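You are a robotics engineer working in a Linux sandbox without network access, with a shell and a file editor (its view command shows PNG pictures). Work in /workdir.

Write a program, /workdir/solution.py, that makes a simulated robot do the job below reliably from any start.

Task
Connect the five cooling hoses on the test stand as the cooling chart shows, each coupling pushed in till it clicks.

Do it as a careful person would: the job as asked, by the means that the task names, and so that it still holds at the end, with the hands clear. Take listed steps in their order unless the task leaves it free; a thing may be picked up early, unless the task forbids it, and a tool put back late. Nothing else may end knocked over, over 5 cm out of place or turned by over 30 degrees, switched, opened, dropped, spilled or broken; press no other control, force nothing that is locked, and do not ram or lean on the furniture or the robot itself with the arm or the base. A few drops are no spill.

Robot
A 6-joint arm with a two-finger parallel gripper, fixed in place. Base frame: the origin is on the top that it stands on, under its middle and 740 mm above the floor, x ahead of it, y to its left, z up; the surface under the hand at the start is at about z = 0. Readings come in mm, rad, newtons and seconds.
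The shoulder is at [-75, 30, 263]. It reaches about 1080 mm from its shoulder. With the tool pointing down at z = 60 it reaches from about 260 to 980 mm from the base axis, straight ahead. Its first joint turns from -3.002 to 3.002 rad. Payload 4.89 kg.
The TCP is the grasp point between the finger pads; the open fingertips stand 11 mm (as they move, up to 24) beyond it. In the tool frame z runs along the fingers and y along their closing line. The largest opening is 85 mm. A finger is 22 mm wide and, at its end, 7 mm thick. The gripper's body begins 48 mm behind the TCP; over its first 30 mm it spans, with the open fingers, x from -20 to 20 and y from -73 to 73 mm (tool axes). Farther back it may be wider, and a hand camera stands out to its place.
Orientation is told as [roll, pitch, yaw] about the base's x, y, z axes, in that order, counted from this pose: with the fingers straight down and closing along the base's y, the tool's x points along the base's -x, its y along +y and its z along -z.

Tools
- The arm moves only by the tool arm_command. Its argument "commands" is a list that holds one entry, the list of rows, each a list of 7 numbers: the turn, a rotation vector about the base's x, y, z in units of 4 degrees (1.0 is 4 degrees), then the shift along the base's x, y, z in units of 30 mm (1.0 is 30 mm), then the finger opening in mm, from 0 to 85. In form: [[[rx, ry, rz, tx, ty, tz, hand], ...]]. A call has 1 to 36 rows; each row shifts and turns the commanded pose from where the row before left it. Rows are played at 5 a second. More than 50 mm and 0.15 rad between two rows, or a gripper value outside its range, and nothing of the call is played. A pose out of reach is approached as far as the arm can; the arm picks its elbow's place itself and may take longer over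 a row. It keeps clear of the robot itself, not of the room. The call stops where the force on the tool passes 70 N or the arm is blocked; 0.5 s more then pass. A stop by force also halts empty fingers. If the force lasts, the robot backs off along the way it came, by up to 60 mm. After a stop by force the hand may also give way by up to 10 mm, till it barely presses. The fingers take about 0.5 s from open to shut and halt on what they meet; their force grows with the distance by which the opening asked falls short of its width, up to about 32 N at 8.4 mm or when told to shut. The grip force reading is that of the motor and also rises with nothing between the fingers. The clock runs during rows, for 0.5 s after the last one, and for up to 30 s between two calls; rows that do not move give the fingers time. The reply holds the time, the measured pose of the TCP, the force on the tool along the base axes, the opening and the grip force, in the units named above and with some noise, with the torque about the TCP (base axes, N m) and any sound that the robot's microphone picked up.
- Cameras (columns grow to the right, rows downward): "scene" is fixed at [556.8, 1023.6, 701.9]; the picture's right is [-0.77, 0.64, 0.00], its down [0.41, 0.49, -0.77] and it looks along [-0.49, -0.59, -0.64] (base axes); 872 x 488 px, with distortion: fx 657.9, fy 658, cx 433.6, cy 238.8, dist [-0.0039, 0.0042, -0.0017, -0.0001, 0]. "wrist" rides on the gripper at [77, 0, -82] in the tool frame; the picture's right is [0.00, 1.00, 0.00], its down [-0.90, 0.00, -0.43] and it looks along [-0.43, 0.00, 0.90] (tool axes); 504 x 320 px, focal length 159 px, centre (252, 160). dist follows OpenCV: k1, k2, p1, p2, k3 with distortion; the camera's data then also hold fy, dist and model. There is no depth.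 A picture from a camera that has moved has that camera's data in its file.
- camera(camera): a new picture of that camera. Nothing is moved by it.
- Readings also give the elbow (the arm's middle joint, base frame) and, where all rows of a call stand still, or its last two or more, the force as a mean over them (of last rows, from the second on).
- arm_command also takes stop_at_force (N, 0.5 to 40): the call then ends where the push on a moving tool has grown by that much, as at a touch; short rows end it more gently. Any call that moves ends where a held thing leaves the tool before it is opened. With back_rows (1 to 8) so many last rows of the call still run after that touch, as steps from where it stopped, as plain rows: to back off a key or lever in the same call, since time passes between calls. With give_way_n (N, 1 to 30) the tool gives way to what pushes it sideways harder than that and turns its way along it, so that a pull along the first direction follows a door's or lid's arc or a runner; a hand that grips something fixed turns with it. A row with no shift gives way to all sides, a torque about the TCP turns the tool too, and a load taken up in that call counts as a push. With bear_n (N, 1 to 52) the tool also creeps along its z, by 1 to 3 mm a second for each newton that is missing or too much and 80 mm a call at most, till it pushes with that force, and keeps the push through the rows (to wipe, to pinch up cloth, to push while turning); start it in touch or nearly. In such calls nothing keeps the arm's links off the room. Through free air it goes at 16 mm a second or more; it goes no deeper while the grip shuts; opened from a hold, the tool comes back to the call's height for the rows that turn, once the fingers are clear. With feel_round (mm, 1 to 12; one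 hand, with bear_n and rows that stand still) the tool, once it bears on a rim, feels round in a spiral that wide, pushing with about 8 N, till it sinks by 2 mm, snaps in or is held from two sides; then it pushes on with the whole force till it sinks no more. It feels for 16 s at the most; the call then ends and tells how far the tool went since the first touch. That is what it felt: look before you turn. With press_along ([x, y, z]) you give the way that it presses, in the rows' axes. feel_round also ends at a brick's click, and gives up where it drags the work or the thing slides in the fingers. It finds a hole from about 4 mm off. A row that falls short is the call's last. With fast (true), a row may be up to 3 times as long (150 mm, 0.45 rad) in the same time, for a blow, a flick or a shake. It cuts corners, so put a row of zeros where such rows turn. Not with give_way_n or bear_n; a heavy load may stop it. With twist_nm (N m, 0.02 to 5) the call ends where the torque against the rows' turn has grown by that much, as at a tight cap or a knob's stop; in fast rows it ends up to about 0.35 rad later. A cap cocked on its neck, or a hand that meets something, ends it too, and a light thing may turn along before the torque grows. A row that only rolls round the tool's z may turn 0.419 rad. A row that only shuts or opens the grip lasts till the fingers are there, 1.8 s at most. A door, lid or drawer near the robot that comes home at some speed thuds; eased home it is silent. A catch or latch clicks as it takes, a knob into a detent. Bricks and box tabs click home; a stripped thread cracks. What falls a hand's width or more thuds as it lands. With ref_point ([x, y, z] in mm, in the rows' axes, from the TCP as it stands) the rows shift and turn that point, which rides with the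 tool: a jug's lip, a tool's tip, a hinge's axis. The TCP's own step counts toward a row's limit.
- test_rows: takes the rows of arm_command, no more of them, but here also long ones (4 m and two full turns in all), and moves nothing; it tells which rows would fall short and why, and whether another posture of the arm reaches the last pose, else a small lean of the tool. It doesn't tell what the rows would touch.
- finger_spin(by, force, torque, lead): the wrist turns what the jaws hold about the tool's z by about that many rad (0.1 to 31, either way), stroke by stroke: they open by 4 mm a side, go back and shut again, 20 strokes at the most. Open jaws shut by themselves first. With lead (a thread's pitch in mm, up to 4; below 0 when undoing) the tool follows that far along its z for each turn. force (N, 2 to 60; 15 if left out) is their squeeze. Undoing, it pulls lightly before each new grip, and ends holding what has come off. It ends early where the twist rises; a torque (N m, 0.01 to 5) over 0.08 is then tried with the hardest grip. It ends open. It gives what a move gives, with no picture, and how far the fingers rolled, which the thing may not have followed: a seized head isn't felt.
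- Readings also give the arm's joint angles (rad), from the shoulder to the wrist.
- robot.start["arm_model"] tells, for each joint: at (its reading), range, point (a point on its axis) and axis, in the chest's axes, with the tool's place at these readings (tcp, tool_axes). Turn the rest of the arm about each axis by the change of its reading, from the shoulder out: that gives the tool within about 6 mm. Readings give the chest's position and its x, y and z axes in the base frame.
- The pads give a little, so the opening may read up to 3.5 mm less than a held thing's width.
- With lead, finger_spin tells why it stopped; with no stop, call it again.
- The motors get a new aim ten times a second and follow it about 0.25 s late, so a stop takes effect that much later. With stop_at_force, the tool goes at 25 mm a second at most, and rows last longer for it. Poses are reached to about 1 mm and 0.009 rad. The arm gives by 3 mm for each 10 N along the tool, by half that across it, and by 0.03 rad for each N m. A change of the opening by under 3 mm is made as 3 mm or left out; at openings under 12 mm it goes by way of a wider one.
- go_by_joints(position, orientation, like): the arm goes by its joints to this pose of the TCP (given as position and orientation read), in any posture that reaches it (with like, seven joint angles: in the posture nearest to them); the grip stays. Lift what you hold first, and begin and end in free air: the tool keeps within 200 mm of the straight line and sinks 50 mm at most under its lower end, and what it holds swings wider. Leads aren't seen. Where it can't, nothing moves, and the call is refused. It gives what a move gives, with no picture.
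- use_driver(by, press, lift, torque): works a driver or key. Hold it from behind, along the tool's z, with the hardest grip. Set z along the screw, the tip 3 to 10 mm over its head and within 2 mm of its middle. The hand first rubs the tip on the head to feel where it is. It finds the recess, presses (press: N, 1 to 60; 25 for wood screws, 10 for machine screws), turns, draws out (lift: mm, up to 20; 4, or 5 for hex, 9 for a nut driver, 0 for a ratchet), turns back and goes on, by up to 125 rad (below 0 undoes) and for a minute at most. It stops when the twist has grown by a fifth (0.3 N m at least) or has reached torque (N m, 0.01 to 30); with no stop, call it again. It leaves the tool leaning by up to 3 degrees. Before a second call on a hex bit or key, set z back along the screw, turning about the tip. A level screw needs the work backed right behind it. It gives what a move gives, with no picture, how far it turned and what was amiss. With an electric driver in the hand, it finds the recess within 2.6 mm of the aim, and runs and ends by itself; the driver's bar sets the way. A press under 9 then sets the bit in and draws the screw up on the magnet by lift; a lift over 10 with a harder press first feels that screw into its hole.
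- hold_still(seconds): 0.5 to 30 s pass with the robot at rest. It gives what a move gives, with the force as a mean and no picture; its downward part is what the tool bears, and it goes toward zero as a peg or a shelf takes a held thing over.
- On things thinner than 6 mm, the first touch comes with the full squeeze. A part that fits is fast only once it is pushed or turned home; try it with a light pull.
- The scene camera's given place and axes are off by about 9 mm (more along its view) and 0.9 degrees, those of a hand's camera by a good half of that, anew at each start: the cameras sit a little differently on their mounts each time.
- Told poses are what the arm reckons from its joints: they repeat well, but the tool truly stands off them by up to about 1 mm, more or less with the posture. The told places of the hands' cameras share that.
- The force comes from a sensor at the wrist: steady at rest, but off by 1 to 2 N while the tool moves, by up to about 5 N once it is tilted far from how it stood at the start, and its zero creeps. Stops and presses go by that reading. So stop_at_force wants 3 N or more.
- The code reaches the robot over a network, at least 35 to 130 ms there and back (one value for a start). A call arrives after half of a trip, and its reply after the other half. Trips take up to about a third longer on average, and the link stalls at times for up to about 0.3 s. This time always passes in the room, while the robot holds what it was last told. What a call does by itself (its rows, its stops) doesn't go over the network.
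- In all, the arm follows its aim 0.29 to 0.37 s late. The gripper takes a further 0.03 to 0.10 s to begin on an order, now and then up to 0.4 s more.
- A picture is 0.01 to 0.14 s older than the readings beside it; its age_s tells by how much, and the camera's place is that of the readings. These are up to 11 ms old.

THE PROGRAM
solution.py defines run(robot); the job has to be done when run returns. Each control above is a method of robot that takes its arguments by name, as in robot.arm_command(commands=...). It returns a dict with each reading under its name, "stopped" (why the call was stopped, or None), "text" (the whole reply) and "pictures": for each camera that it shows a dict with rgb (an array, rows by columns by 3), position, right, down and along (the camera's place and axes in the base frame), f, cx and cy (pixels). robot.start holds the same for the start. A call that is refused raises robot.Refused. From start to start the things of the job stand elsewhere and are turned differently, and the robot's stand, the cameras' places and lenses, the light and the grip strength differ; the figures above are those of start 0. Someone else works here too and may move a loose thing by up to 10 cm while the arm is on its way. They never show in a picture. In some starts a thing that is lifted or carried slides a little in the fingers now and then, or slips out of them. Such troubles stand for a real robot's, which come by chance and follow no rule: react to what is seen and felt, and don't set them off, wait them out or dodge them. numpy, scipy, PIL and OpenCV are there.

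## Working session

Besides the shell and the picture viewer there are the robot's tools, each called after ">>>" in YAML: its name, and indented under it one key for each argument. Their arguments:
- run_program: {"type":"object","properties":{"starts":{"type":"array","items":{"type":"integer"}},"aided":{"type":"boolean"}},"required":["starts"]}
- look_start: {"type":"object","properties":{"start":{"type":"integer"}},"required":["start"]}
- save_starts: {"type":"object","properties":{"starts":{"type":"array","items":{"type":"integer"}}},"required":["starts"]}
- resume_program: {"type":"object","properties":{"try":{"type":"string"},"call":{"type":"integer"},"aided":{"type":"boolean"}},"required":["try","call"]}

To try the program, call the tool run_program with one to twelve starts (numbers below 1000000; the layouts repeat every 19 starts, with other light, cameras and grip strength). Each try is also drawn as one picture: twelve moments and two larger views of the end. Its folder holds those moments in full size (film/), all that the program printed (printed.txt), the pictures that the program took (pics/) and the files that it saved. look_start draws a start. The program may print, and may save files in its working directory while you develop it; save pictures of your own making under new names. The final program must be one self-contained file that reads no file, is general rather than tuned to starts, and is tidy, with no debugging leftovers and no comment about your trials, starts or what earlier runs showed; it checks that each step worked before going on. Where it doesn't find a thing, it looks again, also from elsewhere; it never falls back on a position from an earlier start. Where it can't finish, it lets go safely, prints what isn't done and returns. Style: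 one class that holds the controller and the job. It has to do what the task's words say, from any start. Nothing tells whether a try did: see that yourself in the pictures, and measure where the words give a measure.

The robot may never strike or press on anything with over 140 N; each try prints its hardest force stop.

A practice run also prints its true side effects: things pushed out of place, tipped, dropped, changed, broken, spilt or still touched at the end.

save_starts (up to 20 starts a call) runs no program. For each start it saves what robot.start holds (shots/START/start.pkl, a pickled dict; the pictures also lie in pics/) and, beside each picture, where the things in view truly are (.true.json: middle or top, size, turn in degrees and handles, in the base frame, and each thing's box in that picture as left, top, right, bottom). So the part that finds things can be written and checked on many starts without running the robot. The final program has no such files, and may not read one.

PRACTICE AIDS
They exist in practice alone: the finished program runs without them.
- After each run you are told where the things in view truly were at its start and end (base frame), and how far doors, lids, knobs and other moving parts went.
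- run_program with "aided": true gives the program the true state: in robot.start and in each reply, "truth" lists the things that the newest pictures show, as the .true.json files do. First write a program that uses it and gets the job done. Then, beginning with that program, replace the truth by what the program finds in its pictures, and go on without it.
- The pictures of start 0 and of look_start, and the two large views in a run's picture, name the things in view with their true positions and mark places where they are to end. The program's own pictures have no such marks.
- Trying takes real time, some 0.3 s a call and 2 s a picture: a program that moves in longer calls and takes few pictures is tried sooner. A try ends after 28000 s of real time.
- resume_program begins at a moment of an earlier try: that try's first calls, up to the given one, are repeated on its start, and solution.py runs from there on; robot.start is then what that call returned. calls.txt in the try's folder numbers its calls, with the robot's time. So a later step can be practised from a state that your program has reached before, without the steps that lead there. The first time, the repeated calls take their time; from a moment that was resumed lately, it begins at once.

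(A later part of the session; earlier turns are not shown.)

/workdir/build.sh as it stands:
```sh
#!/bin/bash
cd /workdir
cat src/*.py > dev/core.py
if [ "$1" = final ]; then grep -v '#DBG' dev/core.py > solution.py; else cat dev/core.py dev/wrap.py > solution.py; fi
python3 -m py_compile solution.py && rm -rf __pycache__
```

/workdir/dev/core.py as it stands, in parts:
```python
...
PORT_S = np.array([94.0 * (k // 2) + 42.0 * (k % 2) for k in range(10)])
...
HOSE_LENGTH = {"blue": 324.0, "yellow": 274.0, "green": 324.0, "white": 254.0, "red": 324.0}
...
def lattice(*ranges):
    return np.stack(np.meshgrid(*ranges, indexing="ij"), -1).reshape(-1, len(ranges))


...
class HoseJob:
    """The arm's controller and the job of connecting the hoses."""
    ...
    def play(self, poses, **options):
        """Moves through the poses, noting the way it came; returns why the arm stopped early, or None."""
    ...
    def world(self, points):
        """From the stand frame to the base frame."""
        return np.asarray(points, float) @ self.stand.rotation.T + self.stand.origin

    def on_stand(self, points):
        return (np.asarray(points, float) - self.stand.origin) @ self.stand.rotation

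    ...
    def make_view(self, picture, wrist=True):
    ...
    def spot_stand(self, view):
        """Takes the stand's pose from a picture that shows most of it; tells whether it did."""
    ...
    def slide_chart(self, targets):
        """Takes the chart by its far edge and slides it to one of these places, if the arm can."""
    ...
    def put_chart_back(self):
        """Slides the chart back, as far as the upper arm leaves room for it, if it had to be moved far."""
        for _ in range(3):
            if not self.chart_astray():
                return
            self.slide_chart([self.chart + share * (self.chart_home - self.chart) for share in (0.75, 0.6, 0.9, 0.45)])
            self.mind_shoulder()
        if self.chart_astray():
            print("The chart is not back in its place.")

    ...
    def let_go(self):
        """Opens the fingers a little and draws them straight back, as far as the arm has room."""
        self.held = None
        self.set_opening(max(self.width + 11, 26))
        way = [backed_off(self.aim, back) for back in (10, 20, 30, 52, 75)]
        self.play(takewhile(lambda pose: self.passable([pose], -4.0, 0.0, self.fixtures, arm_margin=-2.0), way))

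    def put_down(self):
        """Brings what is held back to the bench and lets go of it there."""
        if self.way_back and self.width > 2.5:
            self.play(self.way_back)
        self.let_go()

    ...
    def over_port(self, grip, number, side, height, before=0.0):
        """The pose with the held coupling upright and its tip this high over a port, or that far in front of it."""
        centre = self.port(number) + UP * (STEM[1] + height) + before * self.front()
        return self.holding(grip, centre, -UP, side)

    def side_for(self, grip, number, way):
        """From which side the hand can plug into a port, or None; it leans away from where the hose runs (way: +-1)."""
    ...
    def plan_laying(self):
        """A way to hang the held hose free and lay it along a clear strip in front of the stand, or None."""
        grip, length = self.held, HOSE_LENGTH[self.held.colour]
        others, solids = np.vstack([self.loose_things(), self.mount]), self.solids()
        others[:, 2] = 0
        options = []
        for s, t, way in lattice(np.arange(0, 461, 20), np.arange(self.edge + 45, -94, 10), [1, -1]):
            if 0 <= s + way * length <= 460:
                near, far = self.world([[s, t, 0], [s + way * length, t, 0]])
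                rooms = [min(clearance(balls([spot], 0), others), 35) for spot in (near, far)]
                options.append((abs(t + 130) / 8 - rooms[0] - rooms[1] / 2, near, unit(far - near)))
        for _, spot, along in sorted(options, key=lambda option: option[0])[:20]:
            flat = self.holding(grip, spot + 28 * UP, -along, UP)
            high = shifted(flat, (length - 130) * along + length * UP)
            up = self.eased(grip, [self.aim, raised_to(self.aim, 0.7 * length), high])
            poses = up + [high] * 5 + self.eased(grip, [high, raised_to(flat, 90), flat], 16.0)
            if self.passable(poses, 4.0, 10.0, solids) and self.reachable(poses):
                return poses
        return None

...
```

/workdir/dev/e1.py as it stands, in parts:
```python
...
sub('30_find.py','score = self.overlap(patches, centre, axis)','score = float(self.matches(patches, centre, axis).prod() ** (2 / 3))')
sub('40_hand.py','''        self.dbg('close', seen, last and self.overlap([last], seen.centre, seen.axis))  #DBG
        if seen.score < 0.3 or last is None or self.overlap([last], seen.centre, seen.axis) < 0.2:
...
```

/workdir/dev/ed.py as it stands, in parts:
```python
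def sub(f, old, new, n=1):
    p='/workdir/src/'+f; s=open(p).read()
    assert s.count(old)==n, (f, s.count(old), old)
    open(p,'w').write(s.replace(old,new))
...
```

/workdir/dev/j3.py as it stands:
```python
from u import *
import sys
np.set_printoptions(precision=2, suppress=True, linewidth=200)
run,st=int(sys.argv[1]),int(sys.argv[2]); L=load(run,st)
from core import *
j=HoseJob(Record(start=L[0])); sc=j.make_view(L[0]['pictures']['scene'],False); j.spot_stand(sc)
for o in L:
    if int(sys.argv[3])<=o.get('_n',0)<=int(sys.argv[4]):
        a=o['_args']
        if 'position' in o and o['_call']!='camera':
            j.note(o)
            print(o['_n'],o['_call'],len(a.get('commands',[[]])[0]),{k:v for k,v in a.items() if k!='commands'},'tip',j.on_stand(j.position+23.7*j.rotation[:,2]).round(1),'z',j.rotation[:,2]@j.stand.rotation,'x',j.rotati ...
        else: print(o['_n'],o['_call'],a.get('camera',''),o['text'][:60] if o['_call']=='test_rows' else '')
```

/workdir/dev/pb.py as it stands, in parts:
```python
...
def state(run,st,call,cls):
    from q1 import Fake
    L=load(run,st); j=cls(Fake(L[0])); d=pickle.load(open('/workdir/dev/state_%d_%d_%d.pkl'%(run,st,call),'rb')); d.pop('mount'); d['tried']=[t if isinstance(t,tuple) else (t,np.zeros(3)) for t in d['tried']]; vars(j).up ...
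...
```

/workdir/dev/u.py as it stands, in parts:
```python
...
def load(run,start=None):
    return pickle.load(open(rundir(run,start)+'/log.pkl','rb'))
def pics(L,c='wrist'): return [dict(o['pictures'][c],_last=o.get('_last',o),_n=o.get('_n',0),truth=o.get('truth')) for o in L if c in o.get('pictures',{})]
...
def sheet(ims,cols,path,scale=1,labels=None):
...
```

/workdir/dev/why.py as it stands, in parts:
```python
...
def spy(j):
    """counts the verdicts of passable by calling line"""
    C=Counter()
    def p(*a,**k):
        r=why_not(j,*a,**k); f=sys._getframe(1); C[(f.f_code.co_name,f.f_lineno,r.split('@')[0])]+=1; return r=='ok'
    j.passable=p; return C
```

```bash
cd /workdir && export PYTHONPATH=dev:$PYTHONPATH && cat > /tmp/a.py <<'E'
from u import *
import numpy as np
L=load(17,101)
P=[p for p in pics(L) if 315<=p['_n']<=470]
S=[p for p in pics(L,'scene') if 315<=p['_n']<=700]
print([p['_n'] for p in P],[p['_n'] for p in S])
Q=[p for p in P if p['_n'] in (323,326,329,332,352,441,444,447,450)]
sheet([s['rgb'][100:420,200:704] for s in S[:2]]+[p['rgb'] for p in Q[:7]],3,'v/s101b.png',labels=[s['_n'] for s in S[:2]]+[p['_n'] for p in Q[:7]])
o=np.array([279.7,565.8,0]); 
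from core import *
j=HoseJob(Record(start=L[0])); sc=j.make_view(L[0]['pictures']['scene'],False); j.spot_stand(sc)
for p in sorted(P+S[:2],key=lambda p:p['_n']):
    print(p['_n'],[(t['name'][:8],j.on_stand(t['centre']).round().tolist(),t.get('tilt')) for t in p['truth'] if 'yellow' in t['name'] or t['name'] in('green hose','blue hose')])
E
python3 /tmp/a.py
```

```text
[321, 324, 327, 330, 335, 338, 341, 352, 437, 440, 443, 446, 449, 452, 455, 458, 466, 469] [430, 580, 693]
321 [('blue hos', [118.0, 15.0, 148.0], None), ('yellow h', [285.0, -86.0, 9.0], None), ('yellow c', [132.0, -54.0, 17.0], 92), ('yellow c', [434.0, -136.0, 7.0], 90), ('green ho', [208.0, 9.0, 148.0], None)]
324 [('blue hos', [118.0, 15.0, 148.0], None), ('yellow h', [285.0, -86.0, 9.0], None), ('yellow c', [132.0, -54.0, 17.0], 92), ('yellow c', [434.0, -136.0, 7.0], 90), ('green ho', [208.0, 9.0, 148.0], None)]
327 [('blue hos', [118.0, 15.0, 148.0], None), ('yellow h', [285.0, -86.0, 9.0], None), ('yellow c', [132.0, -54.0, 17.0], 92), ('yellow c', [434.0, -136.0, 7.0], 90), ('green ho', [208.0, 9.0, 148.0], None)]
330 [('blue hos', [118.0, 15.0, 148.0], None), ('yellow h', [285.0, -86.0, 9.0], None), ('yellow c', [132.0, -54.0, 17.0], 92), ('yellow c', [434.0, -136.0, 7.0], 90), ('green ho', [208.0, 9.0, 148.0], None)]
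335 [('blue hos', [118.0, 15.0, 148.0], None), ('yellow h', [285.0, -86.0, 9.0], None), ('yellow c', [132.0, -54.0, 17.0], 92), ('yellow c', [434.0, -136.0, 7.0], 90), ('green ho', [208.0, 9.0, 148.0], None)]
338 [('blue hos', [118.0, 15.0, 148.0], None), ('yellow h', [285.0, -86.0, 9.0], None), ('yellow c', [132.0, -54.0, 17.0], 92), ('yellow c', [434.0, -136.0, 7.0], 90), ('green ho', [208.0, 9.0, 148.0], None)]
341 [('blue hos', [118.0, 15.0, 148.0], None), ('yellow h', [285.0, -86.0, 9.0], None), ('yellow c', [132.0, -54.0, 17.0], 92), ('yellow c', [434.0, -136.0, 7.0], 90), ('green ho', [208.0, 9.0, 148.0], None)]
352 [('blue hos', [118.0, 16.0, 147.0], None), ('yellow h', [18.0, -13.0, 119.0], None), ('yellow c', [-32.0, -79.0, 21.0], 31), ('yellow c', [93.0, 3.0, 81.0], 10), ('green ho', [208.0, 9.0, 148.0], None)]
430 [('blue hos', [118.0, 15.0, 148.0], None), ('yellow h', [17.0, -75.0, 141.0], None), ('yellow c', [-42.0, -91.0, 23.0], 6), ('yellow c', [94.0, -71.0, 114.0], 2), ('green ho', [208.0, 9.0, 148.0], None)]
437 [('blue hos', [118.0, 15.0, 148.0], None), ('yellow h', [128.0, -87.0, 105.0], None), ('yellow c', [263.0, -58.0, 122.0], 67), ('yellow c', [26.0, -141.0, 14.0], 57), ('green ho', [207.0, -35.0, 126.0], None)]
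440 [('blue hos', [118.0, 15.0, 148.0], None), ('yellow h', [128.0, -87.0, 105.0], None), ('yellow c', [263.0, -58.0, 122.0], 67), ('yellow c', [26.0, -141.0, 14.0], 57), ('green ho', [207.0, -35.0, 126.0], None)]
443 [('blue hos', [118.0, 15.0, 148.0], None), ('yellow h', [128.0, -87.0, 105.0], None), ('yellow c', [263.0, -58.0, 122.0], 67), ('yellow c', [26.0, -141.0, 14.0], 57), ('green ho', [207.0, -35.0, 126.0], None)]
446 [('blue hos', [118.0, 15.0, 148.0], None), ('yellow h', [128.0, -87.0, 105.0], None), ('yellow c', [263.0, -58.0, 122.0], 67), ('yellow c', [26.0, -141.0, 14.0], 57), ('green ho', [207.0, -35.0, 126.0], None)]
449 [('blue hos', [118.0, 15.0, 148.0], None), ('yellow h', [128.0, -87.0, 105.0], None), ('yellow c', [263.0, -58.0, 122.0], 67), ('yellow c', [26.0, -141.0, 14.0], 57), ('green ho', [207.0, -35.0, 126.0], None)]
452 [('blue hos', [118.0, 15.0, 148.0], None), ('yellow h', [128.0, -87.0, 105.0], None), ('yellow c', [263.0, -58.0, 122.0], 67), ('yellow c', [26.0, -141.0, 14.0], 57), ('green ho', [207.0, -35.0, 126.0], None)]
455 [('blue hos', [118.0, 15.0, 148.0], None), ('yellow h', [128.0, -87.0, 105.0], None), ('yellow c', [263.0, -58.0, 122.0], 67), ('yellow c', [26.0, -141.0, 14.0], 57), ('green ho', [207.0, -35.0, 126.0], None)]
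458 [('blue hos', [118.0, 15.0, 148.0], None), ('yellow h', [128.0, -87.0, 105.0], None), ('yellow c', [263.0, -58.0, 122.0], 67), ('yellow c', [26.0, -141.0, 14.0], 57), ('green ho', [207.0, -35.0, 126.0], None)]
466 [('blue hos', [118.0, 15.0, 148.0], None), ('yellow h', [128.0, -87.0, 105.0], None), ('yellow c', [263.0, -58.0, 122.0], 67), ('yellow c', [26.0, -141.0, 14.0], 57), ('green ho', [207.0, -35.0, 126.0], None)]
469 [('blue hos', [118.0, 15.0, 148.0], None), ('yellow h', [128.0, -87.0, 105.0], None), ('yellow c', [263.0, -58.0, 122.0], 67), ('yellow c', [26.0, -141.0, 14.0], 57), ('green ho', [207.0, -35.0, 126.0], None)]
580 [('blue hos', [118.0, 15.0, 148.0], None), ('yellow h', [124.0, -77.0, 111.0], None), ('yellow c', [257.0, -50.0, 119.0], 64), ('yellow c', [30.0, -128.0, 16.0], 50), ('green ho', [207.0, -33.0, 127.0], None)]
```

View /workdir/v/s101b.png

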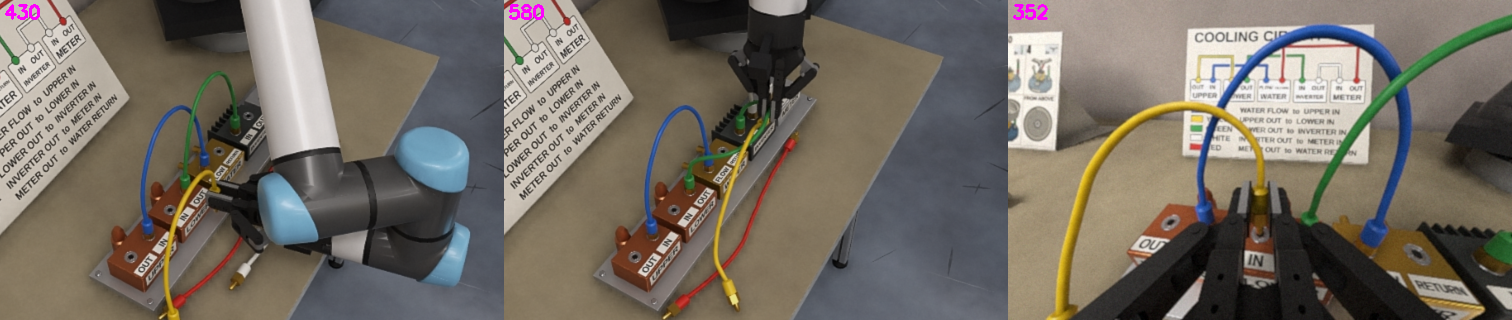

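```bash
cd /workdir && export PYTHONPATH=dev:$PYTHONPATH && grep -n -B6 -A6 '^\[265' runs/017_start75/dbg.txt | cut -c1-240; python3 dev/j3.py 17 75 255 268; cat > /tmp/a.py <<'E'
from u import *
import numpy as np
L=load(17,75)
S=[p for p in pics(L,'scene') if 250<=p['_n']<=300]
P=[p for p in pics(L) if 245<=p['_n']<=285]
print([p['_n'] for p in P],[p['_n'] for p in S])
sheet([s['rgb'][100:420,200:704] for s in S[:1]]+[p['rgb'] for p in P[:5]],3,'v/s75b.png',labels=[s['_n'] for s in S[:1]]+[p['_n'] for p in P[:5]])
E
python3 /tmp/a.py
```

```text
26-[234|358] in 4.38 4.7/7 7.2/7 8.3/11 8.7/15 9.7/19 13.7/12 [ 0.4  0.2 12.4] heard: snap 14.4 
27-[248|370] ends r0.68@365,-97,21 1.24 ('red', ([365., -97.,  22.]), 'grasp') 
28-[250] clock 587 cpu 89
29-[257|380] close red 0.75 [0.88 0.79 0.88] tilt 55 ('err', ([ 0.1, -0.7,  0.7]), 57)
30-[262|386] taken 1.23 32 80.0 8.0 14.0 0.0 
31-[264|388] SETBACK the red coupling slipped out of the fingers 
32:[265] !! stopped in row 8: the force on the tool passed its limit at 75 N (the readings are from after the stop); the commanded pose is now the measured one
33-[278|402] ends r0.64@373,-105,21 6.12 ('red', ([ 373., -105.,   22.]), 'grasp') 
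34-[287|412] close red 0.75 [0.88 0.78 0.89] tilt 55 ('err', ([-0. , -0.8,  0.6]), 57)
35-[292|418] taken 0.92 32 80.0 8.0 14.4 0.0 
36-[296|428] hover 14.0 ('err', ([ 0.8, -1.3,  0.4]), 1)
37-[300] clock 667 cpu 93
38-[304|439] in 5.9 5.7/4 7.2/5 7.6/9 8.6/13 9.5/18 13.5/10 [-1.7 -1.3 10.1] heard: snap 14.0 
255 test_rows  every row is in reach
256 arm_command 5 {} tip [346.  -95.8  64.8] z [ 0.21  0.37 -0.91] x [0.51 0.75 0.42] F [ 0.2  1.2 -0.1] w 32.4 None
257 camera wrist 
258 test_rows  every row is in reach
259 test_rows  every row is in reach
260 arm_command 2 {} tip [352.8 -83.5  36. ] z [ 0.19  0.33 -0.92] x [0.52 0.76 0.38] F [0.3 1.  0.4] w 32.4 None
261 arm_command 9 {'stop_at_force': 6} tip [356.9 -75.2  12.9] z [ 0.19  0.33 -0.92] x [0.52 0.76 0.38] F [0.5 0.9 0.4] w 32.0 None
262 arm_command 1 {} tip [356.8 -75.3  13.1] z [ 0.19  0.33 -0.92] x [0.52 0.76 0.38] F [0.2 0.6 0.6] w 14.0 None
263 arm_command 7 {} tip [356.8 -75.3  62.2] z [ 0.19  0.33 -0.93] x [0.53 0.76 0.38] F [ 0.2  0.4 -0.4] w 4.8 None
264 camera scene 
265 arm_command 8 {} tip [368.1 -68.   39. ] z [ 0.22  0.35 -0.91] x [0.51 0.75 0.42] F [-0.   0.3  1.1] w 4.8 stopped in row 8: the force on the tool passed its limit at 75 N (the 
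266 arm_command 1 {} tip [368.2 -67.6  38.9] z [ 0.22  0.35 -0.91] x [0.51 0.75 0.42] F [0.4 0.9 0.2] w 26.0 None
267 arm_command 5 {} tip [351.3 -94.2 106.8] z [ 0.22  0.35 -0.91] x [0.51 0.75 0.42] F [0.7 0.7 0.1] w 26.0 None
268 test_rows  every row is in reach
[246, 251, 254, 257, 270, 273, 276, 281, 284] [264]
```

View /workdir/v/s75b.png

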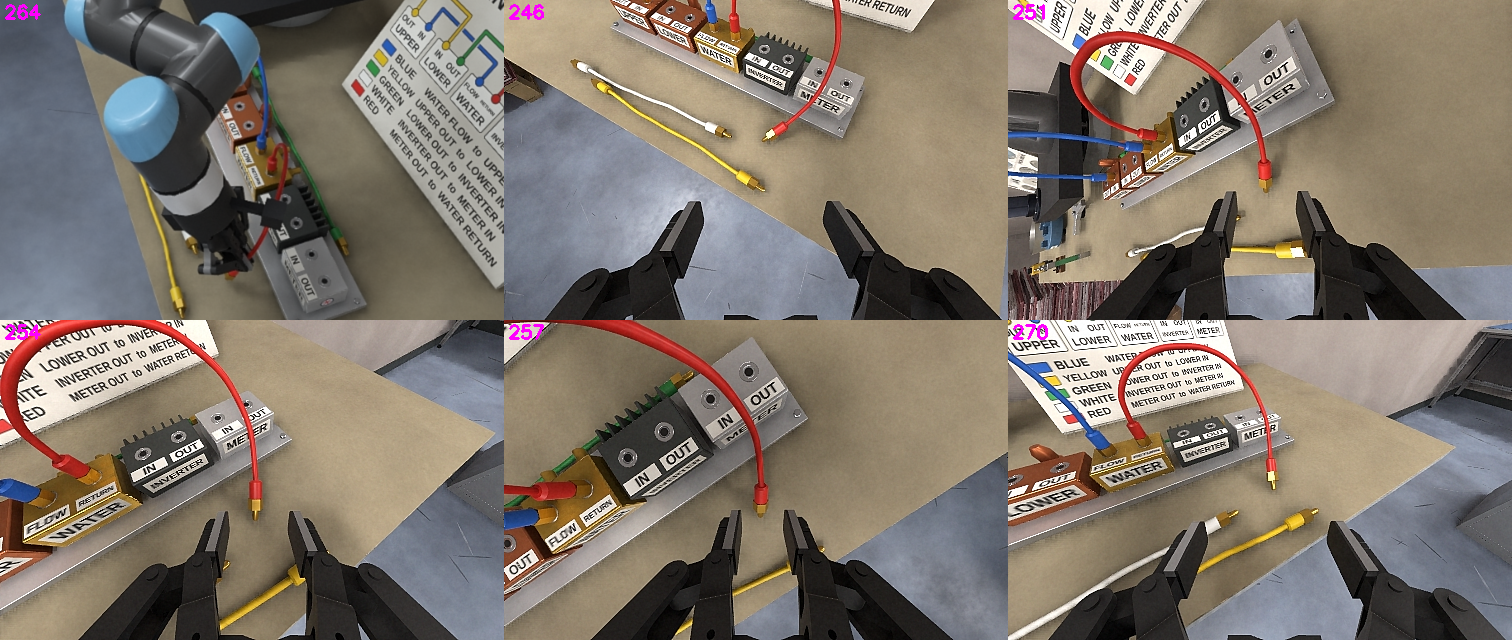

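```bash
cd /workdir && export PYTHONPATH=dev:$PYTHONPATH && cat > /tmp/e.py <<'E'
from ed import *
sub('40_hand.py','''        """Brings what is held back to the bench and lets go of it there."""
        if self.way_back and self.width > 2.5:
            self.play(self.way_back)
        self.let_go()''','''        """Brings what is held back to the bench, feeling for it at the last, and lets go of it there."""
        if self.way_back and self.width > 2.5:
            free = list(takewhile(lambda pose: np.linalg.norm(pose[0] - self.way_back[-1][0]) > 70, self.way_back))
            if not self.play(free):
                self.play(self.way_back[len(free):], stop_at_force=12)
        self.let_go()''')
sub('40_hand.py','''        """A way to hang the held hose free and lay it along a clear strip in front of the stand, or None."""
        grip, length = self.held, HOSE_LENGTH[self.held.colour]
''','''        """A way to hang the held hose free and lay it in front of the stand, the way that it bends now; or None."""
        grip, length = self.held, HOSE_LENGTH[self.held.colour]
        way = np.sign((self.free_end[grip.colour] - self.position) @ self.stand.rotation[:, 0])
''')
sub('40_hand.py','''        for s, t, way in lattice(np.arange(0, 461, 20), np.arange(self.edge + 45, -94, 10), [1, -1]):''','''        for s, t in lattice(np.arange(0, 461, 20), np.arange(self.edge + 45, -94, 10)):''')
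sub('25_chart.py','''            self.slide_chart([self.chart + share * (self.chart_home - self.chart) for share in (0.75, 0.6, 0.9, 0.45)])
''','''            way = self.chart_home - self.chart
            way[2] = (way[2] + np.pi) % (2 * np.pi) - np.pi
            self.slide_chart([self.chart + share * way for share in (0.75, 0.6, 0.9, 0.45)])
''')
E
python3 /tmp/e.py && ./build.sh && python3 dev/pb.py 17 101 429 && cat > /tmp/a.py <<'E'
from pb import *
from core import *
from why import *
j,L=state(17,101,429,HoseJob)
j.dbg=lambda *a,**k:None
j.reachable=lambda *a,**k:True
C=spy(j)
p=j.plan_laying()
print(C, j.on_stand(j.free_end['yellow']))
for q in p[::4]: print(j.on_stand(q[0]).round(), (q[1]@j.held.axis)@j.stand.rotation)
E
python3 /tmp/a.py
```

```text
saved
Counter({('plan_laying', 1581, 'ok'): 1}) [ -16. -127.    0.]
[ 97. -93. 133.] [-0. -0. -1.]
[ 97. -93. 182.] [-0. -0. -1.]
[ 104. -105.  212.] [ 0.19 -0.14 -0.97]
[ 112. -119.  235.] [ 0.43 -0.26 -0.87]
[ 118. -132.  257.] [ 0.65 -0.3  -0.7 ]
[ 123. -144.  279.] [ 0.83 -0.28 -0.49]
[ 127. -156.  299.] [ 0.95 -0.18 -0.26]
[ 130. -168.  316.] [ 1.   -0.04 -0.05]
[ 131. -171.  320.] [1. 0. 0.]
[ 131. -171.  320.] [1. 0. 0.]
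[ 145. -171.  299.] [1. 0. 0.]
[ 173. -171.  254.] [1. 0. 0.]
[ 201. -171.  209.] [1. 0. 0.]
[ 229. -171.  165.] [1. 0. 0.]
[ 257. -171.  119.] [1. 0. 0.]
[ 275. -171.   71.] [1. 0. 0.]
[ 275. -171.   46.] [1. 0. 0.]
```

```bash
cd /workdir && export PYTHONPATH=dev:$PYTHONPATH && python3 dev/pb.py 17 75 100 && cat > /tmp/a.py <<'E'
from pb import *
from core import *
from why import *
import time
for st,call in ((101,429),(75,100)):
    j,L=state(17,st,call,HoseJob)
    j.dbg=lambda *a,**k:None
    j.reachable=lambda *a,**k:True
    j.opening=0
    for col,ports in j.circuit.items():
      for n,way in zip(ports,(1,-1)):
        slant=np.radians(86); axis=np.array([-np.sin(slant),0,np.cos(slant)])
        j.held=Record(colour=col,axis=axis,centre=np.array([-11,0,23.7-4.5])-7.5*axis)
        j.plugged={}
        side=j.side_for(j.held,n,way)
        j.aim=j.over_port(j.held,n,side,45,75); j.position=j.aim[0]
        j.free_end[col]=j.world([PORT_S[n]+way*130,-125,0])
        C=spy(j); t=time.time(); p=j.plan_laying(); del j.passable
        print(st,col,n,way,None if p is None else j.on_stand(p[-1][0]).round(),{k[2]:v for k,v in C.items()},round(time.time()-t,1))
E
python3 /tmp/a.py; cat > dev/unused.py <<'E'
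import ast,re,sys
src=open(sys.argv[1]).read(); tree=ast.parse(src)
words=re.findall(r'[A-Za-z_]\w*',src)
from collections import Counter
C=Counter(words)
print('once:',[w for n in ast.walk(tree) for w in ([n.name] if isinstance(n,(ast.FunctionDef,ast.ClassDef)) else [n.id] if isinstance(n,ast.Name) and isinstance(n.ctx,ast.Store) else [n.asname or n.name] if isinstance(n,ast.alias) else [n.attr] if isinstance(n,ast.Attribute) and isinstance(n.ctx,ast.Store) else []) if C[w]==1])
for f in ast.walk(tree):
    if isinstance(f,ast.FunctionDef):
        st={n.id for n in ast.walk(f) if isinstance(n,ast.Name) and isinstance(n.ctx,ast.Store)}|{a.arg for a in f.args.args}
        ld={n.id for n in ast.walk(f) if isinstance(n,ast.Name) and isinstance(n.ctx,ast.Load)}
        u=st-ld-{'_','self'}
        if u: print(f.name,u)
E
./build.sh final; python3 dev/unused.py solution.py; grep -n '.\{121,\}' solution.py; grep -n -i 'dbg\|debug\|open(\|pickle\|truth' solution.py; wc solution.py
```

```text
saved
101 blue 1 1 [ 105. -171.   46.] {'ok': 1} 0.2
101 blue 4 -1 [ 435. -171.   46.] {'ok': 1} 0.1
101 yellow 0 1 [   5. -171.   46.] {'ok': 1} 0.1
101 yellow 2 -1 [ 275. -171.   46.] {'ok': 1} 0.1
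101 green 3 1 [ 105. -171.   46.] {'ok': 1} 0.1
101 green 6 -1 [ 435. -171.   46.] {'ok': 1} 0.1
101 white 7 1 [   5. -171.   46.] {'ok': 1} 0.1
101 white 8 -1 [ 255. -171.   46.] {'ok': 1} 0.1
101 red 5 1 [ 105. -171.   46.] {'ok': 1} 0.1
101 red 9 -1 [ 435. -171.   46.] {'ok': 1} 0.1
75 blue 1 1 [125. -99.  46.] {'ok': 1} 0.1
75 blue 4 -1 [455. -99.  46.] {'ok': 1} 0.1
75 yellow 0 1 [185. -99.  46.] {'ok': 1} 0.1
75 yellow 2 -1 [455. -99.  46.] {'ok': 1} 0.1
75 green 3 1 [125. -99.  46.] {'ok': 1} 0.1
75 green 6 -1 [455. -99.  46.] {'ok': 1} 0.1
75 white 7 1 [205. -99.  46.] {'ok': 1} 0.1
75 white 8 -1 [ 455. -129.   46.] {'ok': 1} 0.1
75 red 5 1 [125. -99.  46.] {'ok': 1} 0.1
75 red 9 -1 [455. -99.  46.] {'ok': 1} 0.1
once: ['__init__']
  1803  11914 100231 solution.py
```

```bash
cd /workdir && cp solution.py dev/final_018.py
```

```text
(no output)
```

>>> run_program:
  starts: [200,201,202,203,204,205,206,207,208,209,210,211]
  aided: false

```text
start 200: the program ran to its end; ended at 642 s after 487 calls; force stops 0; side effects: none; picture: runs/018_start200/film.png
truly, at the start (base frame, mm): blue hose middle [462.0, -128.0, 4.0]; blue coupling middle [280.0, -132.0, 7.0], turned -173.0 degrees; blue coupling middle [645.0, -125.0, 7.0], turned -174.0 degrees; yellow hose middle [545.0, -363.0, 7.0]; yellow coupling middle [395.0, -411.0, 7.0], turned -69.0 degrees; yellow coupling middle [695.0, -314.0, 7.0], turned 108.0 degrees; green hose middle [373.0, -65.0, 4.0]; green coupling middle [192.0, -43.0, 7.0], turned -179.0 degrees; green coupling middle [554.0, -87.0, 7.0], turned -176.0 degrees; white hose middle [435.0, -360.0, 4.0]; white coupling middle [291.0, -330.0, 7.0], turned -148.0 degrees; white coupling middle [571.0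, -415.0, 7.0], turned -117.0 degrees; red hose middle [389.0, -314.0, 4.0]; red coupling middle [207.0, -301.0, 7.0], turned -179.0 degrees; red coupling middle [571.0, -311.0, 7.0], turned -162.0 degrees; cooling chart middle [490.0, 90.0, 133.0], turned 14.0 degrees
truly, at the end (base frame, mm): blue hose middle [316.0, -195.0, 148.0]; blue coupling middle [243.0, -201.0, 55.0], turned 108.0 degrees; blue coupling middle [389.0, -201.0, 55.0], turned -86.0 degrees; yellow hose middle [249.0, -200.0, 139.0]; yellow coupling middle [201.0, -201.0, 55.0], turned 60.0 degrees; yellow coupling middle [295.0, -201.0, 55.0], turned -23.0 degrees; green hose middle [411.0, -191.0, 147.0]; green coupling middle [337.0, -201.0, 55.0], turned 69.0 degrees; green coupling middle [483.0, -201.0, 55.0], turned -79.0 degrees; white hose middle [559.0, -199.0, 134.0]; white coupling middle [525.0, -201.0, 55.0], turned 83.0 degrees; white coupling middle [577.0, -201.0, 55.0], turned -149.0 degrees; red hose middle [527.0, -194.0, 142.0]; red coupling middle [431.0, -201.0, 55.0], turned 74.0 degrees; red coupling middle [619.0, -201.0, 55.0], turned -83.0 degrees; cooling chart middle [490.0, 90.0, 133.0], turned 14.0 degrees
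All five hoses are connected.

start 201: the program ran to its end; ended at 635 s after 481 calls; force stops 0; side effects: none; picture: runs/018_start201/film.png
truly, at the start (base frame, mm): blue hose middle [366.0, -119.0, 4.0]; blue coupling middle [183.0, -118.0, 7.0], turned -174.0 degrees; blue coupling middle [548.0, -119.0, 7.0], turned -175.0 degrees; yellow hose middle [495.0, -367.0, 6.0]; yellow coupling middle [338.0, -356.0, 9.0], turned -63.0 degrees; yellow coupling middle [653.0, -369.0, 7.0], turned 135.0 degrees; green hose middle [517.0, -95.0, 4.0]; green coupling middle [335.0, -75.0, 7.0], turned -178.0 degrees; green coupling middle [698.0, -115.0, 7.0], turned -175.0 degrees; white hose middle [349.0, -366.0, 4.0]; white coupling middle [203.0, -385.0, 7.0], turned -171.0 degrees; white coupling middle [495.0, -343.0, 7.0], turned -59.0 degrees; red hose middle [416.0, -304.0, 4.0]; red coupling middle [236.0, -330.0, 7.0], turned -165.0 degrees; red coupling middle [597.0, -278.0, 7.0], turned -168.0 degrees; cooling chart middle [444.0, 109.0, 133.0], turned -16.0 degrees
truly, at the end (base frame, mm): blue hose middle [317.0, -197.0, 148.0]; blue coupling middle [243.0, -201.0, 55.0], turned 82.0 degrees; blue coupling middle [389.0, -201.0, 55.0], turned -86.0 degrees; yellow hose middle [248.0, -201.0, 138.0]; yellow coupling middle [201.0, -201.0, 55.0], turned 153.0 degrees; yellow coupling middle [295.0, -201.0, 55.0], turned -84.0 degrees; green hose middle [414.0, -191.0, 147.0]; green coupling middle [337.0, -201.0, 55.0], turned 81.0 degrees; green coupling middle [483.0, -201.0, 55.0], turned -63.0 degrees; white hose middle [547.0, -198.0, 135.0]; white coupling middle [525.0, -201.0, 55.0], turned 145.0 degrees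; white coupling middle [577.0, -201.0, 55.0], turned -81.0 degrees; red hose middle [529.0, -194.0, 142.0]; red coupling middle [431.0, -201.0, 55.0], turned 81.0 degrees; red coupling middle [619.0, -201.0, 55.0], turned -74.0 degrees
All five hoses are connected.

start 202: the program ran to its end; ended at 657 s after 474 calls; force stops 0; side effects: none; picture: runs/018_start202/film.png
truly, at the start (base frame, mm): blue hose middle [380.0, -122.0, 4.0]; blue coupling middle [198.0, -120.0, 7.0], turned -175.0 degrees; blue coupling middle [563.0, -125.0, 7.0], turned -175.0 degrees; yellow hose middle [355.0, -352.0, 4.0]; yellow coupling middle [202.0, -315.0, 7.0], turned -161.0 degrees; yellow coupling middle [506.0, -396.0, 7.0], turned -172.0 degrees; green hose middle [371.0, -66.0, 4.0]; green coupling middle [188.0, -68.0, 7.0], turned -172.0 degrees; green coupling middle [553.0, -64.0, 7.0], turned -168.0 degrees; white hose middle [352.0, -340.0, 8.0]; white coupling middle [212.0, -386.0, 8.0], turned 109.0 degrees; white coupling middle [497.0, -316.0, 7.0], turned -83.0 degrees; red hose middle [492.0, -307.0, 4.0]; red coupling middle [309.0, -301.0, 7.0], turned -177.0 degrees; red coupling middle [674.0, -314.0, 7.0], turned -178.0 degrees; cooling chart middle [548.0, 77.0, 133.0], turned -6.0 degrees
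truly, at the end (base frame, mm): blue hose middle [317.0, -195.0, 148.0]; blue coupling middle [243.0, -201.0, 55.0], turned 92.0 degrees; blue coupling middle [389.0, -201.0, 55.0], turned -90.0 degrees; yellow hose middle [248.0, -199.0, 138.0]; yellow coupling middle [201.0, -201.0, 55.0], turned 152.0 degrees; yellow coupling middle [295.0, -201.0, 55.0], turned -79.0 degrees; green hose middle [411.0, -192.0, 148.0]; green coupling middle [337.0, -201.0, 56.0], turned 69.0 degrees; green coupling middle [483.0, -201.0, 55.0], turned -82.0 degrees; white hose middle [547.0, -200.0, 135.0]; white coupling middle [525.0, -201.0, 55.0], turned -162.0 degrees; white coupling middle [577.0, -201.0, 55.0], turned -142.0 degrees; red hose middle [529.0, -196.0, 142.0]; red coupling middle [431.0, -201.0, 55.0], turned 81.0 degrees; red coupling middle [619.0, -201.0, 55.0], turned -70.0 degrees; cooling chart middle [548.0, 77.0, 133.0], turned -6.0 degrees
All five hoses are connected.

start 203: the program ran to its end; ended at 729 s after 511 calls; force stops 0; side effects: none; picture: runs/018_start203/film.png
truly, at the start (base frame, mm): blue hose middle [427.0, -125.0, 4.0]; blue coupling middle [245.0, -130.0, 7.0], turned -172.0 degrees; blue coupling middle [610.0, -120.0, 7.0], turned -173.0 degrees; yellow hose middle [392.0, -379.0, 4.0]; yellow coupling middle [234.0, -387.0, 7.0], turned -145.0 degrees; yellow coupling middle [549.0, -371.0, 7.0], turned -144.0 degrees; green hose middle [427.0, -86.0, 4.0]; green coupling middle [244.0, -90.0, 7.0], turned -171.0 degrees; green coupling middle [609.0, -82.0, 7.0], turned -168.0 degrees; white hose middle [455.0, -335.0, 4.0]; white coupling middle [308.0, -334.0, 7.0], turned -91.0 degrees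; white coupling middle [603.0, -337.0, 7.0], turned -88.0 degrees; red hose middle [454.0, -281.0, 4.0]; red coupling middle [272.0, -288.0, 7.0], turned -170.0 degrees; red coupling middle [637.0, -273.0, 7.0], turned -174.0 degrees; cooling chart middle [374.0, 96.0, 133.0], turned 13.0 degrees
truly, at the end (base frame, mm): blue hose middle [316.0, -197.0, 148.0]; blue coupling middle [243.0, -201.0, 55.0], turned 96.0 degrees; blue coupling middle [389.0, -201.0, 55.0], turned -90.0 degrees; yellow hose middle [248.0, -201.0, 138.0]; yellow coupling middle [201.0, -201.0, 55.0], turned 151.0 degrees; yellow coupling middle [295.0, -201.0, 55.0], turned -82.0 degrees; green hose middle [411.0, -192.0, 148.0]; green coupling middle [337.0, -201.0, 55.0], turned 66.0 degrees; green coupling middle [483.0, -201.0, 55.0], turned -81.0 degrees; white hose middle [547.0, -198.0, 135.0]; white coupling middle [525.0, -201.0, 55.0], turned 148.0 degrees; white coupling middle [577.0, -201.0, 55.0], turned -82.0 degrees; red hose middle [528.0, -195.0, 142.0]; red coupling middle [431.0, -201.0, 55.0], turned 73.0 degrees; red coupling middle [619.0, -201.0, 55.0], turned -54.0 degrees; cooling chart middle [388.0, 102.0, 133.0], turned 7.0 degrees
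All five hoses are connected.

start 204: the program ran to its end; ended at 643 s after 480 calls; force stops 0; side effects: none; picture: runs/018_start204/film.png
truly, at the start (base frame, mm): blue hose middle [389.0, -84.0, 7.0]; blue coupling middle [212.0, -118.0, 7.0], turned -85.0 degrees; blue coupling middle [554.0, -9.0, 7.0], turned 120.0 degrees; yellow hose middle [319.0, -336.0, 4.0]; yellow coupling middle [163.0, -313.0, 7.0], turned -177.0 degrees; yellow coupling middle [475.0, -359.0, 7.0], turned -173.0 degrees; green hose middle [504.0, -112.0, 4.0]; green coupling middle [327.0, -70.0, 7.0], turned 169.0 degrees; green coupling middle [682.0, -153.0, 7.0], turned 170.0 degrees; white hose middle [412.0, -302.0, 5.0]; white coupling middle [266.0, -286.0, 8.0], turned 86.0 degrees; white coupling middle [555.0, -339.0, 7.0], turned -107.0 degrees; red hose middle [417.0, -284.0, 4.0]; red coupling middle [235.0, -273.0, 7.0], turned -178.0 degrees; red coupling middle [599.0, -294.0, 7.0], turned 176.0 degrees
truly, at the end (base frame, mm): blue hose middle [314.0, -193.0, 148.0]; blue coupling middle [243.0, -201.0, 55.0], turned 26.0 degrees; blue coupling middle [389.0, -201.0, 55.0], turned -22.0 degrees; yellow hose middle [248.0, -198.0, 138.0]; yellow coupling middle [201.0, -201.0, 55.0], turned 131.0 degrees; yellow coupling middle [295.0, -201.0, 55.0], turned -81.0 degrees; green hose middle [414.0, -194.0, 147.0]; green coupling middle [337.0, -201.0, 55.0], turned 92.0 degrees; green coupling middle [483.0, -201.0, 55.0], turned -80.0 degrees; white hose middle [547.0, -201.0, 135.0]; white coupling middle [525.0, -201.0, 55.0], turned -171.0 degrees; white coupling middle [577.0, -201.0, 55.0], turned -141.0 degrees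; red hose middle [525.0, -196.0, 143.0]; red coupling middle [431.0, -201.0, 55.0], turned 93.0 degrees; red coupling middle [619.0, -201.0, 55.0], turned -82.0 degrees
All five hoses are connected.

start 205: the program ran to its end; ended at 672 s after 494 calls; force stops 0; side effects: none; picture: runs/018_start205/film.png
truly, at the start (base frame, mm): blue hose middle [448.0, -123.0, 4.0]; blue coupling middle [266.0, -126.0, 7.0], turned -173.0 degrees; blue coupling middle [631.0, -120.0, 7.0], turned -174.0 degrees; yellow hose middle [409.0, -368.0, 4.0]; yellow coupling middle [252.0, -372.0, 7.0], turned -146.0 degrees; yellow coupling middle [567.0, -364.0, 7.0], turned -145.0 degrees; green hose middle [347.0, -101.0, 4.0]; green coupling middle [165.0, -108.0, 7.0], turned -170.0 degrees; green coupling middle [530.0, -94.0, 7.0], turned -166.0 degrees; white hose middle [506.0, -331.0, 4.0]; white coupling middle [359.0, -322.0, 7.0], turned -93.0 degrees; white coupling middle [653.0, -340.0, 7.0], turned -90.0 degrees; red hose middle [346.0, -304.0, 4.0]; red coupling middle [165.0, -329.0, 7.0], turned -164.0 degrees; red coupling middle [527.0, -278.0, 7.0], turned -168.0 degrees; cooling chart middle [476.0, 120.0, 133.0], turned -10.0 degrees
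truly, at the end (base frame, mm): blue hose middle [317.0, -194.0, 148.0]; blue coupling middle [243.0, -201.0, 55.0], turned 66.0 degrees; blue coupling middle [389.0, -201.0, 55.0], turned -89.0 degrees; yellow hose middle [254.0, -198.0, 138.0]; yellow coupling middle [201.0, -201.0, 55.0], turned 82.0 degrees; yellow coupling middle [295.0, -201.0, 55.0], turned -133.0 degrees; green hose middle [410.0, -195.0, 148.0]; green coupling middle [337.0, -201.0, 55.0], turned 115.0 degrees; green coupling middle [483.0, -201.0, 55.0], turned -82.0 degrees; white hose middle [547.0, -199.0, 135.0]; white coupling middle [525.0, -201.0, 55.0], turned 128.0 degrees; white coupling middle [577.0, -201.0, 55.0], turned -81.0 degrees; red hose middle [530.0, -197.0, 142.0]; red coupling middle [431.0, -201.0, 55.0], turned 81.0 degrees; red coupling middle [619.0, -201.0, 55.0], turned -93.0 degrees
All five hoses are connected.

start 206: the program ran to its end; ended at 775 s after 542 calls; force stops 0; side effects: none; picture: runs/018_start206/film.png
truly, at the start (base frame, mm): blue hose middle [511.0, -52.0, 5.0]; blue coupling middle [330.0, -64.0, 7.0], turned 99.0 degrees; blue coupling middle [693.0, -66.0, 7.0], turned -95.0 degrees; yellow hose middle [337.0, -312.0, 4.0]; yellow coupling middle [186.0, -355.0, 7.0], turned 148.0 degrees; yellow coupling middle [487.0, -270.0, 7.0], turned -83.0 degrees; green hose middle [463.0, -114.0, 4.0]; green coupling middle [281.0, -102.0, 7.0], turned -171.0 degrees; green coupling middle [645.0, -129.0, 7.0], turned -180.0 degrees; white hose middle [510.0, -308.0, 4.0]; white coupling middle [376.0, -369.0, 7.0], turned -132.0 degrees; white coupling middle [651.0, -269.0, 7.0], turned 165.0 degrees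; red hose middle [409.0, -300.0, 8.0]; red coupling middle [228.0, -277.0, 7.0], turned -20.0 degrees; red coupling middle [585.0, -344.0, 8.0], turned -18.0 degrees; cooling chart middle [484.0, 53.0, 133.0], turned -1.0 degrees
truly, at the end (base frame, mm): blue hose middle [315.0, -196.0, 147.0]; blue coupling middle [243.0, -201.0, 55.0], turned 139.0 degrees; blue coupling middle [389.0, -201.0, 55.0], turned -135.0 degrees; yellow hose middle [254.0, -198.0, 138.0]; yellow coupling middle [201.0, -201.0, 55.0], turned 75.0 degrees; yellow coupling middle [295.0, -201.0, 55.0], turned -123.0 degrees; green hose middle [417.0, -191.0, 146.0]; green coupling middle [337.0, -201.0, 55.0], turned 90.0 degrees; green coupling middle [483.0, -201.0, 55.0], turned -133.0 degrees; white hose middle [560.0, -201.0, 134.0]; white coupling middle [525.0, -201.0, 55.0], turned 74.0 degrees; white coupling middle [577.0, -201.0, 55.0], turned -139.0 degrees; red hose middle [526.0, -197.0, 143.0]; red coupling middle [431.0, -201.0, 55.0], turned 79.0 degrees; red coupling middle [619.0, -201.0, 55.0], turned -69.0 degrees; cooling chart middle [484.0, 53.0, 133.0], turned -1.0 degrees
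All five hoses are connected.

start 207: the program ran to its end; ended at 650 s after 493 calls; force stops 0; side effects: none; picture: runs/018_start207/film.png
truly, at the start (base frame, mm): blue hose middle [395.0, -119.0, 4.0]; blue coupling middle [213.0, -122.0, 7.0], turned -173.0 degrees; blue coupling middle [578.0, -116.0, 7.0], turned -174.0 degrees; yellow hose middle [377.0, -376.0, 4.0]; yellow coupling middle [219.0, -370.0, 7.0], turned -150.0 degrees; yellow coupling middle [534.0, -382.0, 7.0], turned -149.0 degrees; green hose middle [393.0, -52.0, 4.0]; green coupling middle [211.0, -37.0, 7.0], turned -177.0 degrees; green coupling middle [575.0, -67.0, 7.0], turned -173.0 degrees; white hose middle [494.0, -359.0, 4.0]; white coupling middle [347.0, -347.0, 7.0], turned -94.0 degrees; white coupling middle [641.0, -372.0, 7.0], turned -92.0 degrees; red hose middle [437.0, -300.0, 4.0]; red coupling middle [256.0, -276.0, 7.0], turned 180.0 degrees; red coupling middle [618.0, -325.0, 7.0], turned 176.0 degrees; cooling chart middle [410.0, 114.0, 133.0], turned 2.0 degrees
truly, at the end (base frame, mm): blue hose middle [316.0, -198.0, 148.0]; blue coupling middle [243.0, -201.0, 55.0], turned 84.0 degrees; blue coupling middle [389.0, -201.0, 55.0], turned -86.0 degrees; yellow hose middle [253.0, -200.0, 138.0]; yellow coupling middle [201.0, -201.0, 55.0], turned 89.0 degrees; yellow coupling middle [295.0, -201.0, 55.0], turned -143.0 degrees; green hose middle [410.0, -192.0, 147.0]; green coupling middle [337.0, -201.0, 55.0], turned 69.0 degrees; green coupling middle [483.0, -201.0, 55.0], turned -82.0 degrees; white hose middle [560.0, -199.0, 134.0]; white coupling middle [525.0, -201.0, 55.0], turned 81.0 degrees;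 white coupling middle [577.0, -201.0, 55.0], turned -141.0 degrees; red hose middle [526.0, -194.0, 142.0]; red coupling middle [431.0, -201.0, 55.0], turned 84.0 degrees; red coupling middle [619.0, -201.0, 55.0], turned -81.0 degrees; cooling chart middle [443.0, 106.0, 133.0], turned 0.0 degrees
All five hoses are connected.

start 208: the program ran to its end; ended at 1134 s after 730 calls; force stops 1, the hardest at 70 N; side effects: none; picture: runs/018_start208/film.png
truly, at the start (base frame, mm): blue hose middle [436.0, -82.0, 4.0]; blue coupling middle [258.0, -42.0, 7.0], turned 173.0 degrees; blue coupling middle [614.0, -122.0, 7.0], turned 173.0 degrees; yellow hose middle [409.0, -380.0, 4.0]; yellow coupling middle [252.0, -372.0, 7.0], turned -150.0 degrees; yellow coupling middle [567.0, -388.0, 7.0], turned -150.0 degrees; green hose middle [369.0, -136.0, 4.0]; green coupling middle [187.0, -132.0, 7.0], turned -174.0 degrees; green coupling middle [552.0, -141.0, 7.0], turned -170.0 degrees; white hose middle [334.0, -351.0, 4.0]; white coupling middle [187.0, -358.0, 7.0], turned -86.0 degrees; white coupling middle [482.0, -343.0, 7.0], turned -84.0 degrees; red hose middle [416.0, -316.0, 4.0]; red coupling middle [233.0, -314.0, 7.0], turned -173.0 degrees; red coupling middle [598.0, -317.0, 7.0], turned -177.0 degrees; cooling chart middle [476.0, 110.0, 133.0], turned 5.0 degrees
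truly, at the end (base frame, mm): blue hose middle [316.0, -193.0, 148.0]; blue coupling middle [243.0, -201.0, 55.0], turned 73.0 degrees; blue coupling middle [389.0, -201.0, 55.0], turned -81.0 degrees; yellow hose middle [248.0, -199.0, 138.0]; yellow coupling middle [201.0, -201.0, 55.0], turned 140.0 degrees; yellow coupling middle [295.0, -201.0, 55.0], turned -81.0 degrees; green hose middle [411.0, -200.0, 148.0]; green coupling middle [337.0, -202.0, 55.0], turned 74.0 degrees; green coupling middle [483.0, -201.0, 55.0], turned -83.0 degrees; white hose middle [547.0, -197.0, 135.0]; white coupling middle [525.0, -201.0, 55.0], turned 144.0 degrees; white coupling middle [577.0, -201.0, 55.0], turned -82.0 degrees; red hose middle [529.0, -193.0, 142.0]; red coupling middle [431.0, -201.0, 55.0], turned 81.0 degrees; red coupling middle [619.0, -201.0, 55.0], turned -75.0 degrees
All five hoses are connected.

start 209: the program ran to its end; ended at 968 s after 680 calls; force stops 0; side effects: none; picture: runs/018_start209/film.png
truly, at the start (base frame, mm): blue hose middle [222.0, 350.0, 4.0]; blue coupling middle [323.0, 500.0, 7.0], turned 33.0 degrees; blue coupling middle [132.0, 191.0, 7.0], turned 55.0 degrees; yellow hose middle [137.0, 539.0, 4.0]; yellow coupling middle [245.0, 654.0, 7.0], turned 65.0 degrees; yellow coupling middle [29.0, 424.0, 7.0], turned 63.0 degrees; green hose middle [145.0, 294.0, 6.0]; green coupling middle [313.0, 360.0, 7.0], turned 106.0 degrees; green coupling middle [3.0, 184.0, 7.0], turned -43.0 degrees; white hose middle [-28.0, 470.0, 4.0]; white coupling middle [91.0, 556.0, 7.0], turned 119.0 degrees; white coupling middle [-148.0, 383.0, 7.0], turned 122.0 degrees; red hose middle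 [48.0, 465.0, 4.0]; red coupling middle [169.0, 602.0, 7.0], turned 56.0 degrees; red coupling middle [-72.0, 328.0, 7.0], turned 51.0 degrees
truly, at the end (base frame, mm): blue hose middle [202.0, 477.0, 148.0]; blue coupling middle [252.0, 536.0, 55.0], turned -55.0 degrees; blue coupling middle [149.0, 433.0, 55.0], turned 153.0 degrees; yellow hose middle [248.0, 525.0, 138.0]; yellow coupling middle [281.0, 566.0, 55.0], turned -54.0 degrees; yellow coupling middle [215.0, 499.0, 55.0], turned 113.0 degrees; green hose middle [139.0, 409.0, 148.0]; green coupling middle [185.0, 470.0, 55.0], turned -116.0 degrees; green coupling middle [82.0, 366.0, 55.0], turned -156.0 degrees; white hose middle [43.0, 318.0, 134.0]; white coupling middle [53.0, 337.0, 55.0], turned 2.0 degrees; white coupling middle [16.0, 299.0, 55.0], turned 144.0 degrees; red hose middle [56.0, 331.0, 143.0]; red coupling middle [119.0, 403.0, 55.0], turned -32.0 degrees; red coupling middle [-14.0, 270.0, 55.0], turned 151.0 degrees
Setback: no room to take the blue coupling
All five hoses are connected.

start 210: the program ran to its end; ended at 645 s after 480 calls; force stops 0; side effects: none; picture: runs/018_start210/film.png
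truly, at the start (base frame, mm): blue hose middle [371.0, -128.0, 4.0]; blue coupling middle [188.0, -137.0, 7.0], turned -171.0 degrees; blue coupling middle [553.0, -120.0, 7.0], turned -172.0 degrees; yellow hose middle [430.0, -374.0, 4.0]; yellow coupling middle [273.0, -365.0, 7.0], turned -151.0 degrees; yellow coupling middle [587.0, -384.0, 7.0], turned -151.0 degrees; green hose middle [448.0, -42.0, 4.0]; green coupling middle [266.0, -64.0, 7.0], turned -166.0 degrees; green coupling middle [629.0, -21.0, 7.0], turned -162.0 degrees; white hose middle [519.0, -330.0, 4.0]; white coupling middle [371.0, -328.0, 7.0], turned -171.0 degrees; white coupling middle [666.0, -331.0, 7.0], turned -126.0 degrees; red hose middle [388.0, -297.0, 4.0]; red coupling middle [207.0, -298.0, 7.0], turned 176.0 degrees; red coupling middle [568.0, -272.0, 7.0], turned -163.0 degrees; cooling chart middle [487.0, 142.0, 133.0], turned -6.0 degrees
truly, at the end (base frame, mm): blue hose middle [317.0, -194.0, 148.0]; blue coupling middle [243.0, -201.0, 55.0], turned 83.0 degrees; blue coupling middle [389.0, -201.0, 55.0], turned -89.0 degrees; yellow hose middle [248.0, -199.0, 138.0]; yellow coupling middle [201.0, -201.0, 55.0], turned 144.0 degrees; yellow coupling middle [295.0, -201.0, 55.0], turned -81.0 degrees; green hose middle [411.0, -191.0, 147.0]; green coupling middle [337.0, -201.0, 55.0], turned 87.0 degrees; green coupling middle [483.0, -201.0, 55.0], turned -80.0 degrees; white hose middle [560.0, -199.0, 134.0]; white coupling middle [525.0, -201.0, 55.0], turned 81.0 degrees; white coupling middle [577.0, -201.0, 55.0], turned -142.0 degrees; red hose middle [529.0, -195.0, 142.0]; red coupling middle [431.0, -201.0, 55.0], turned 81.0 degrees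; red coupling middle [619.0, -201.0, 55.0], turned -76.0 degrees
All five hoses are connected.

start 211: the program ran to its end; ended at 701 s after 506 calls; force stops 0; side effects: none; picture: runs/018_start211/film.png
truly, at the start (base frame, mm): blue hose middle [501.0, -107.0, 4.0]; blue coupling middle [320.0, -128.0, 7.0], turned -167.0 degrees; blue coupling middle [682.0, -86.0, 7.0], turned -168.0 degrees; yellow hose middle [431.0, -377.0, 4.0]; yellow coupling middle [274.0, -382.0, 7.0], turned -148.0 degrees; yellow coupling middle [589.0, -372.0, 7.0], turned -148.0 degrees; green hose middle [396.0, -69.0, 4.0]; green coupling middle [216.0, -100.0, 7.0], turned -163.0 degrees; green coupling middle [576.0, -38.0, 7.0], turned -159.0 degrees; white hose middle [585.0, -152.0, 37.0]; white coupling middle [661.0, -30.0, 9.0], turned -27.0 degrees; white coupling middle [500.0, -269.0, 38.0], turned 138.0 degrees; red hose middle [344.0, -322.0, 4.0]; red coupling middle [164.0, -347.0, 7.0], turned -179.0 degrees; red coupling middle [523.0, -288.0, 7.0], turned -166.0 degrees; cooling chart middle [451.0, 109.0, 133.0], turned 4.0 degrees
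truly, at the end (base frame, mm): blue hose middle [317.0, -196.0, 148.0]; blue coupling middle [243.0, -201.0, 55.0], turned 64.0 degrees; blue coupling middle [389.0, -201.0, 55.0], turned -80.0 degrees; yellow hose middle [248.0, -200.0, 138.0]; yellow coupling middle [201.0, -201.0, 55.0], turned 146.0 degrees; yellow coupling middle [295.0, -201.0, 55.0], turned -82.0 degrees; green hose middle [411.0, -192.0, 148.0]; green coupling middle [337.0, -200.0, 55.0], turned 74.0 degrees; green coupling middle [483.0, -201.0, 55.0], turned -83.0 degrees; white hose middle [546.0, -199.0, 135.0]; white coupling middle [577.0, -201.0, 55.0], turned -139.0 degrees; white coupling middle [525.0, -201.0, 55.0], turned -136.0 degrees; red hose middle [527.0, -197.0, 143.0]; red coupling middle [431.0, -201.0, 55.0], turned 80.0 degrees; red coupling middle [619.0, -201.0, 55.0], turned -94.0 degrees
All five hoses are connected.
```

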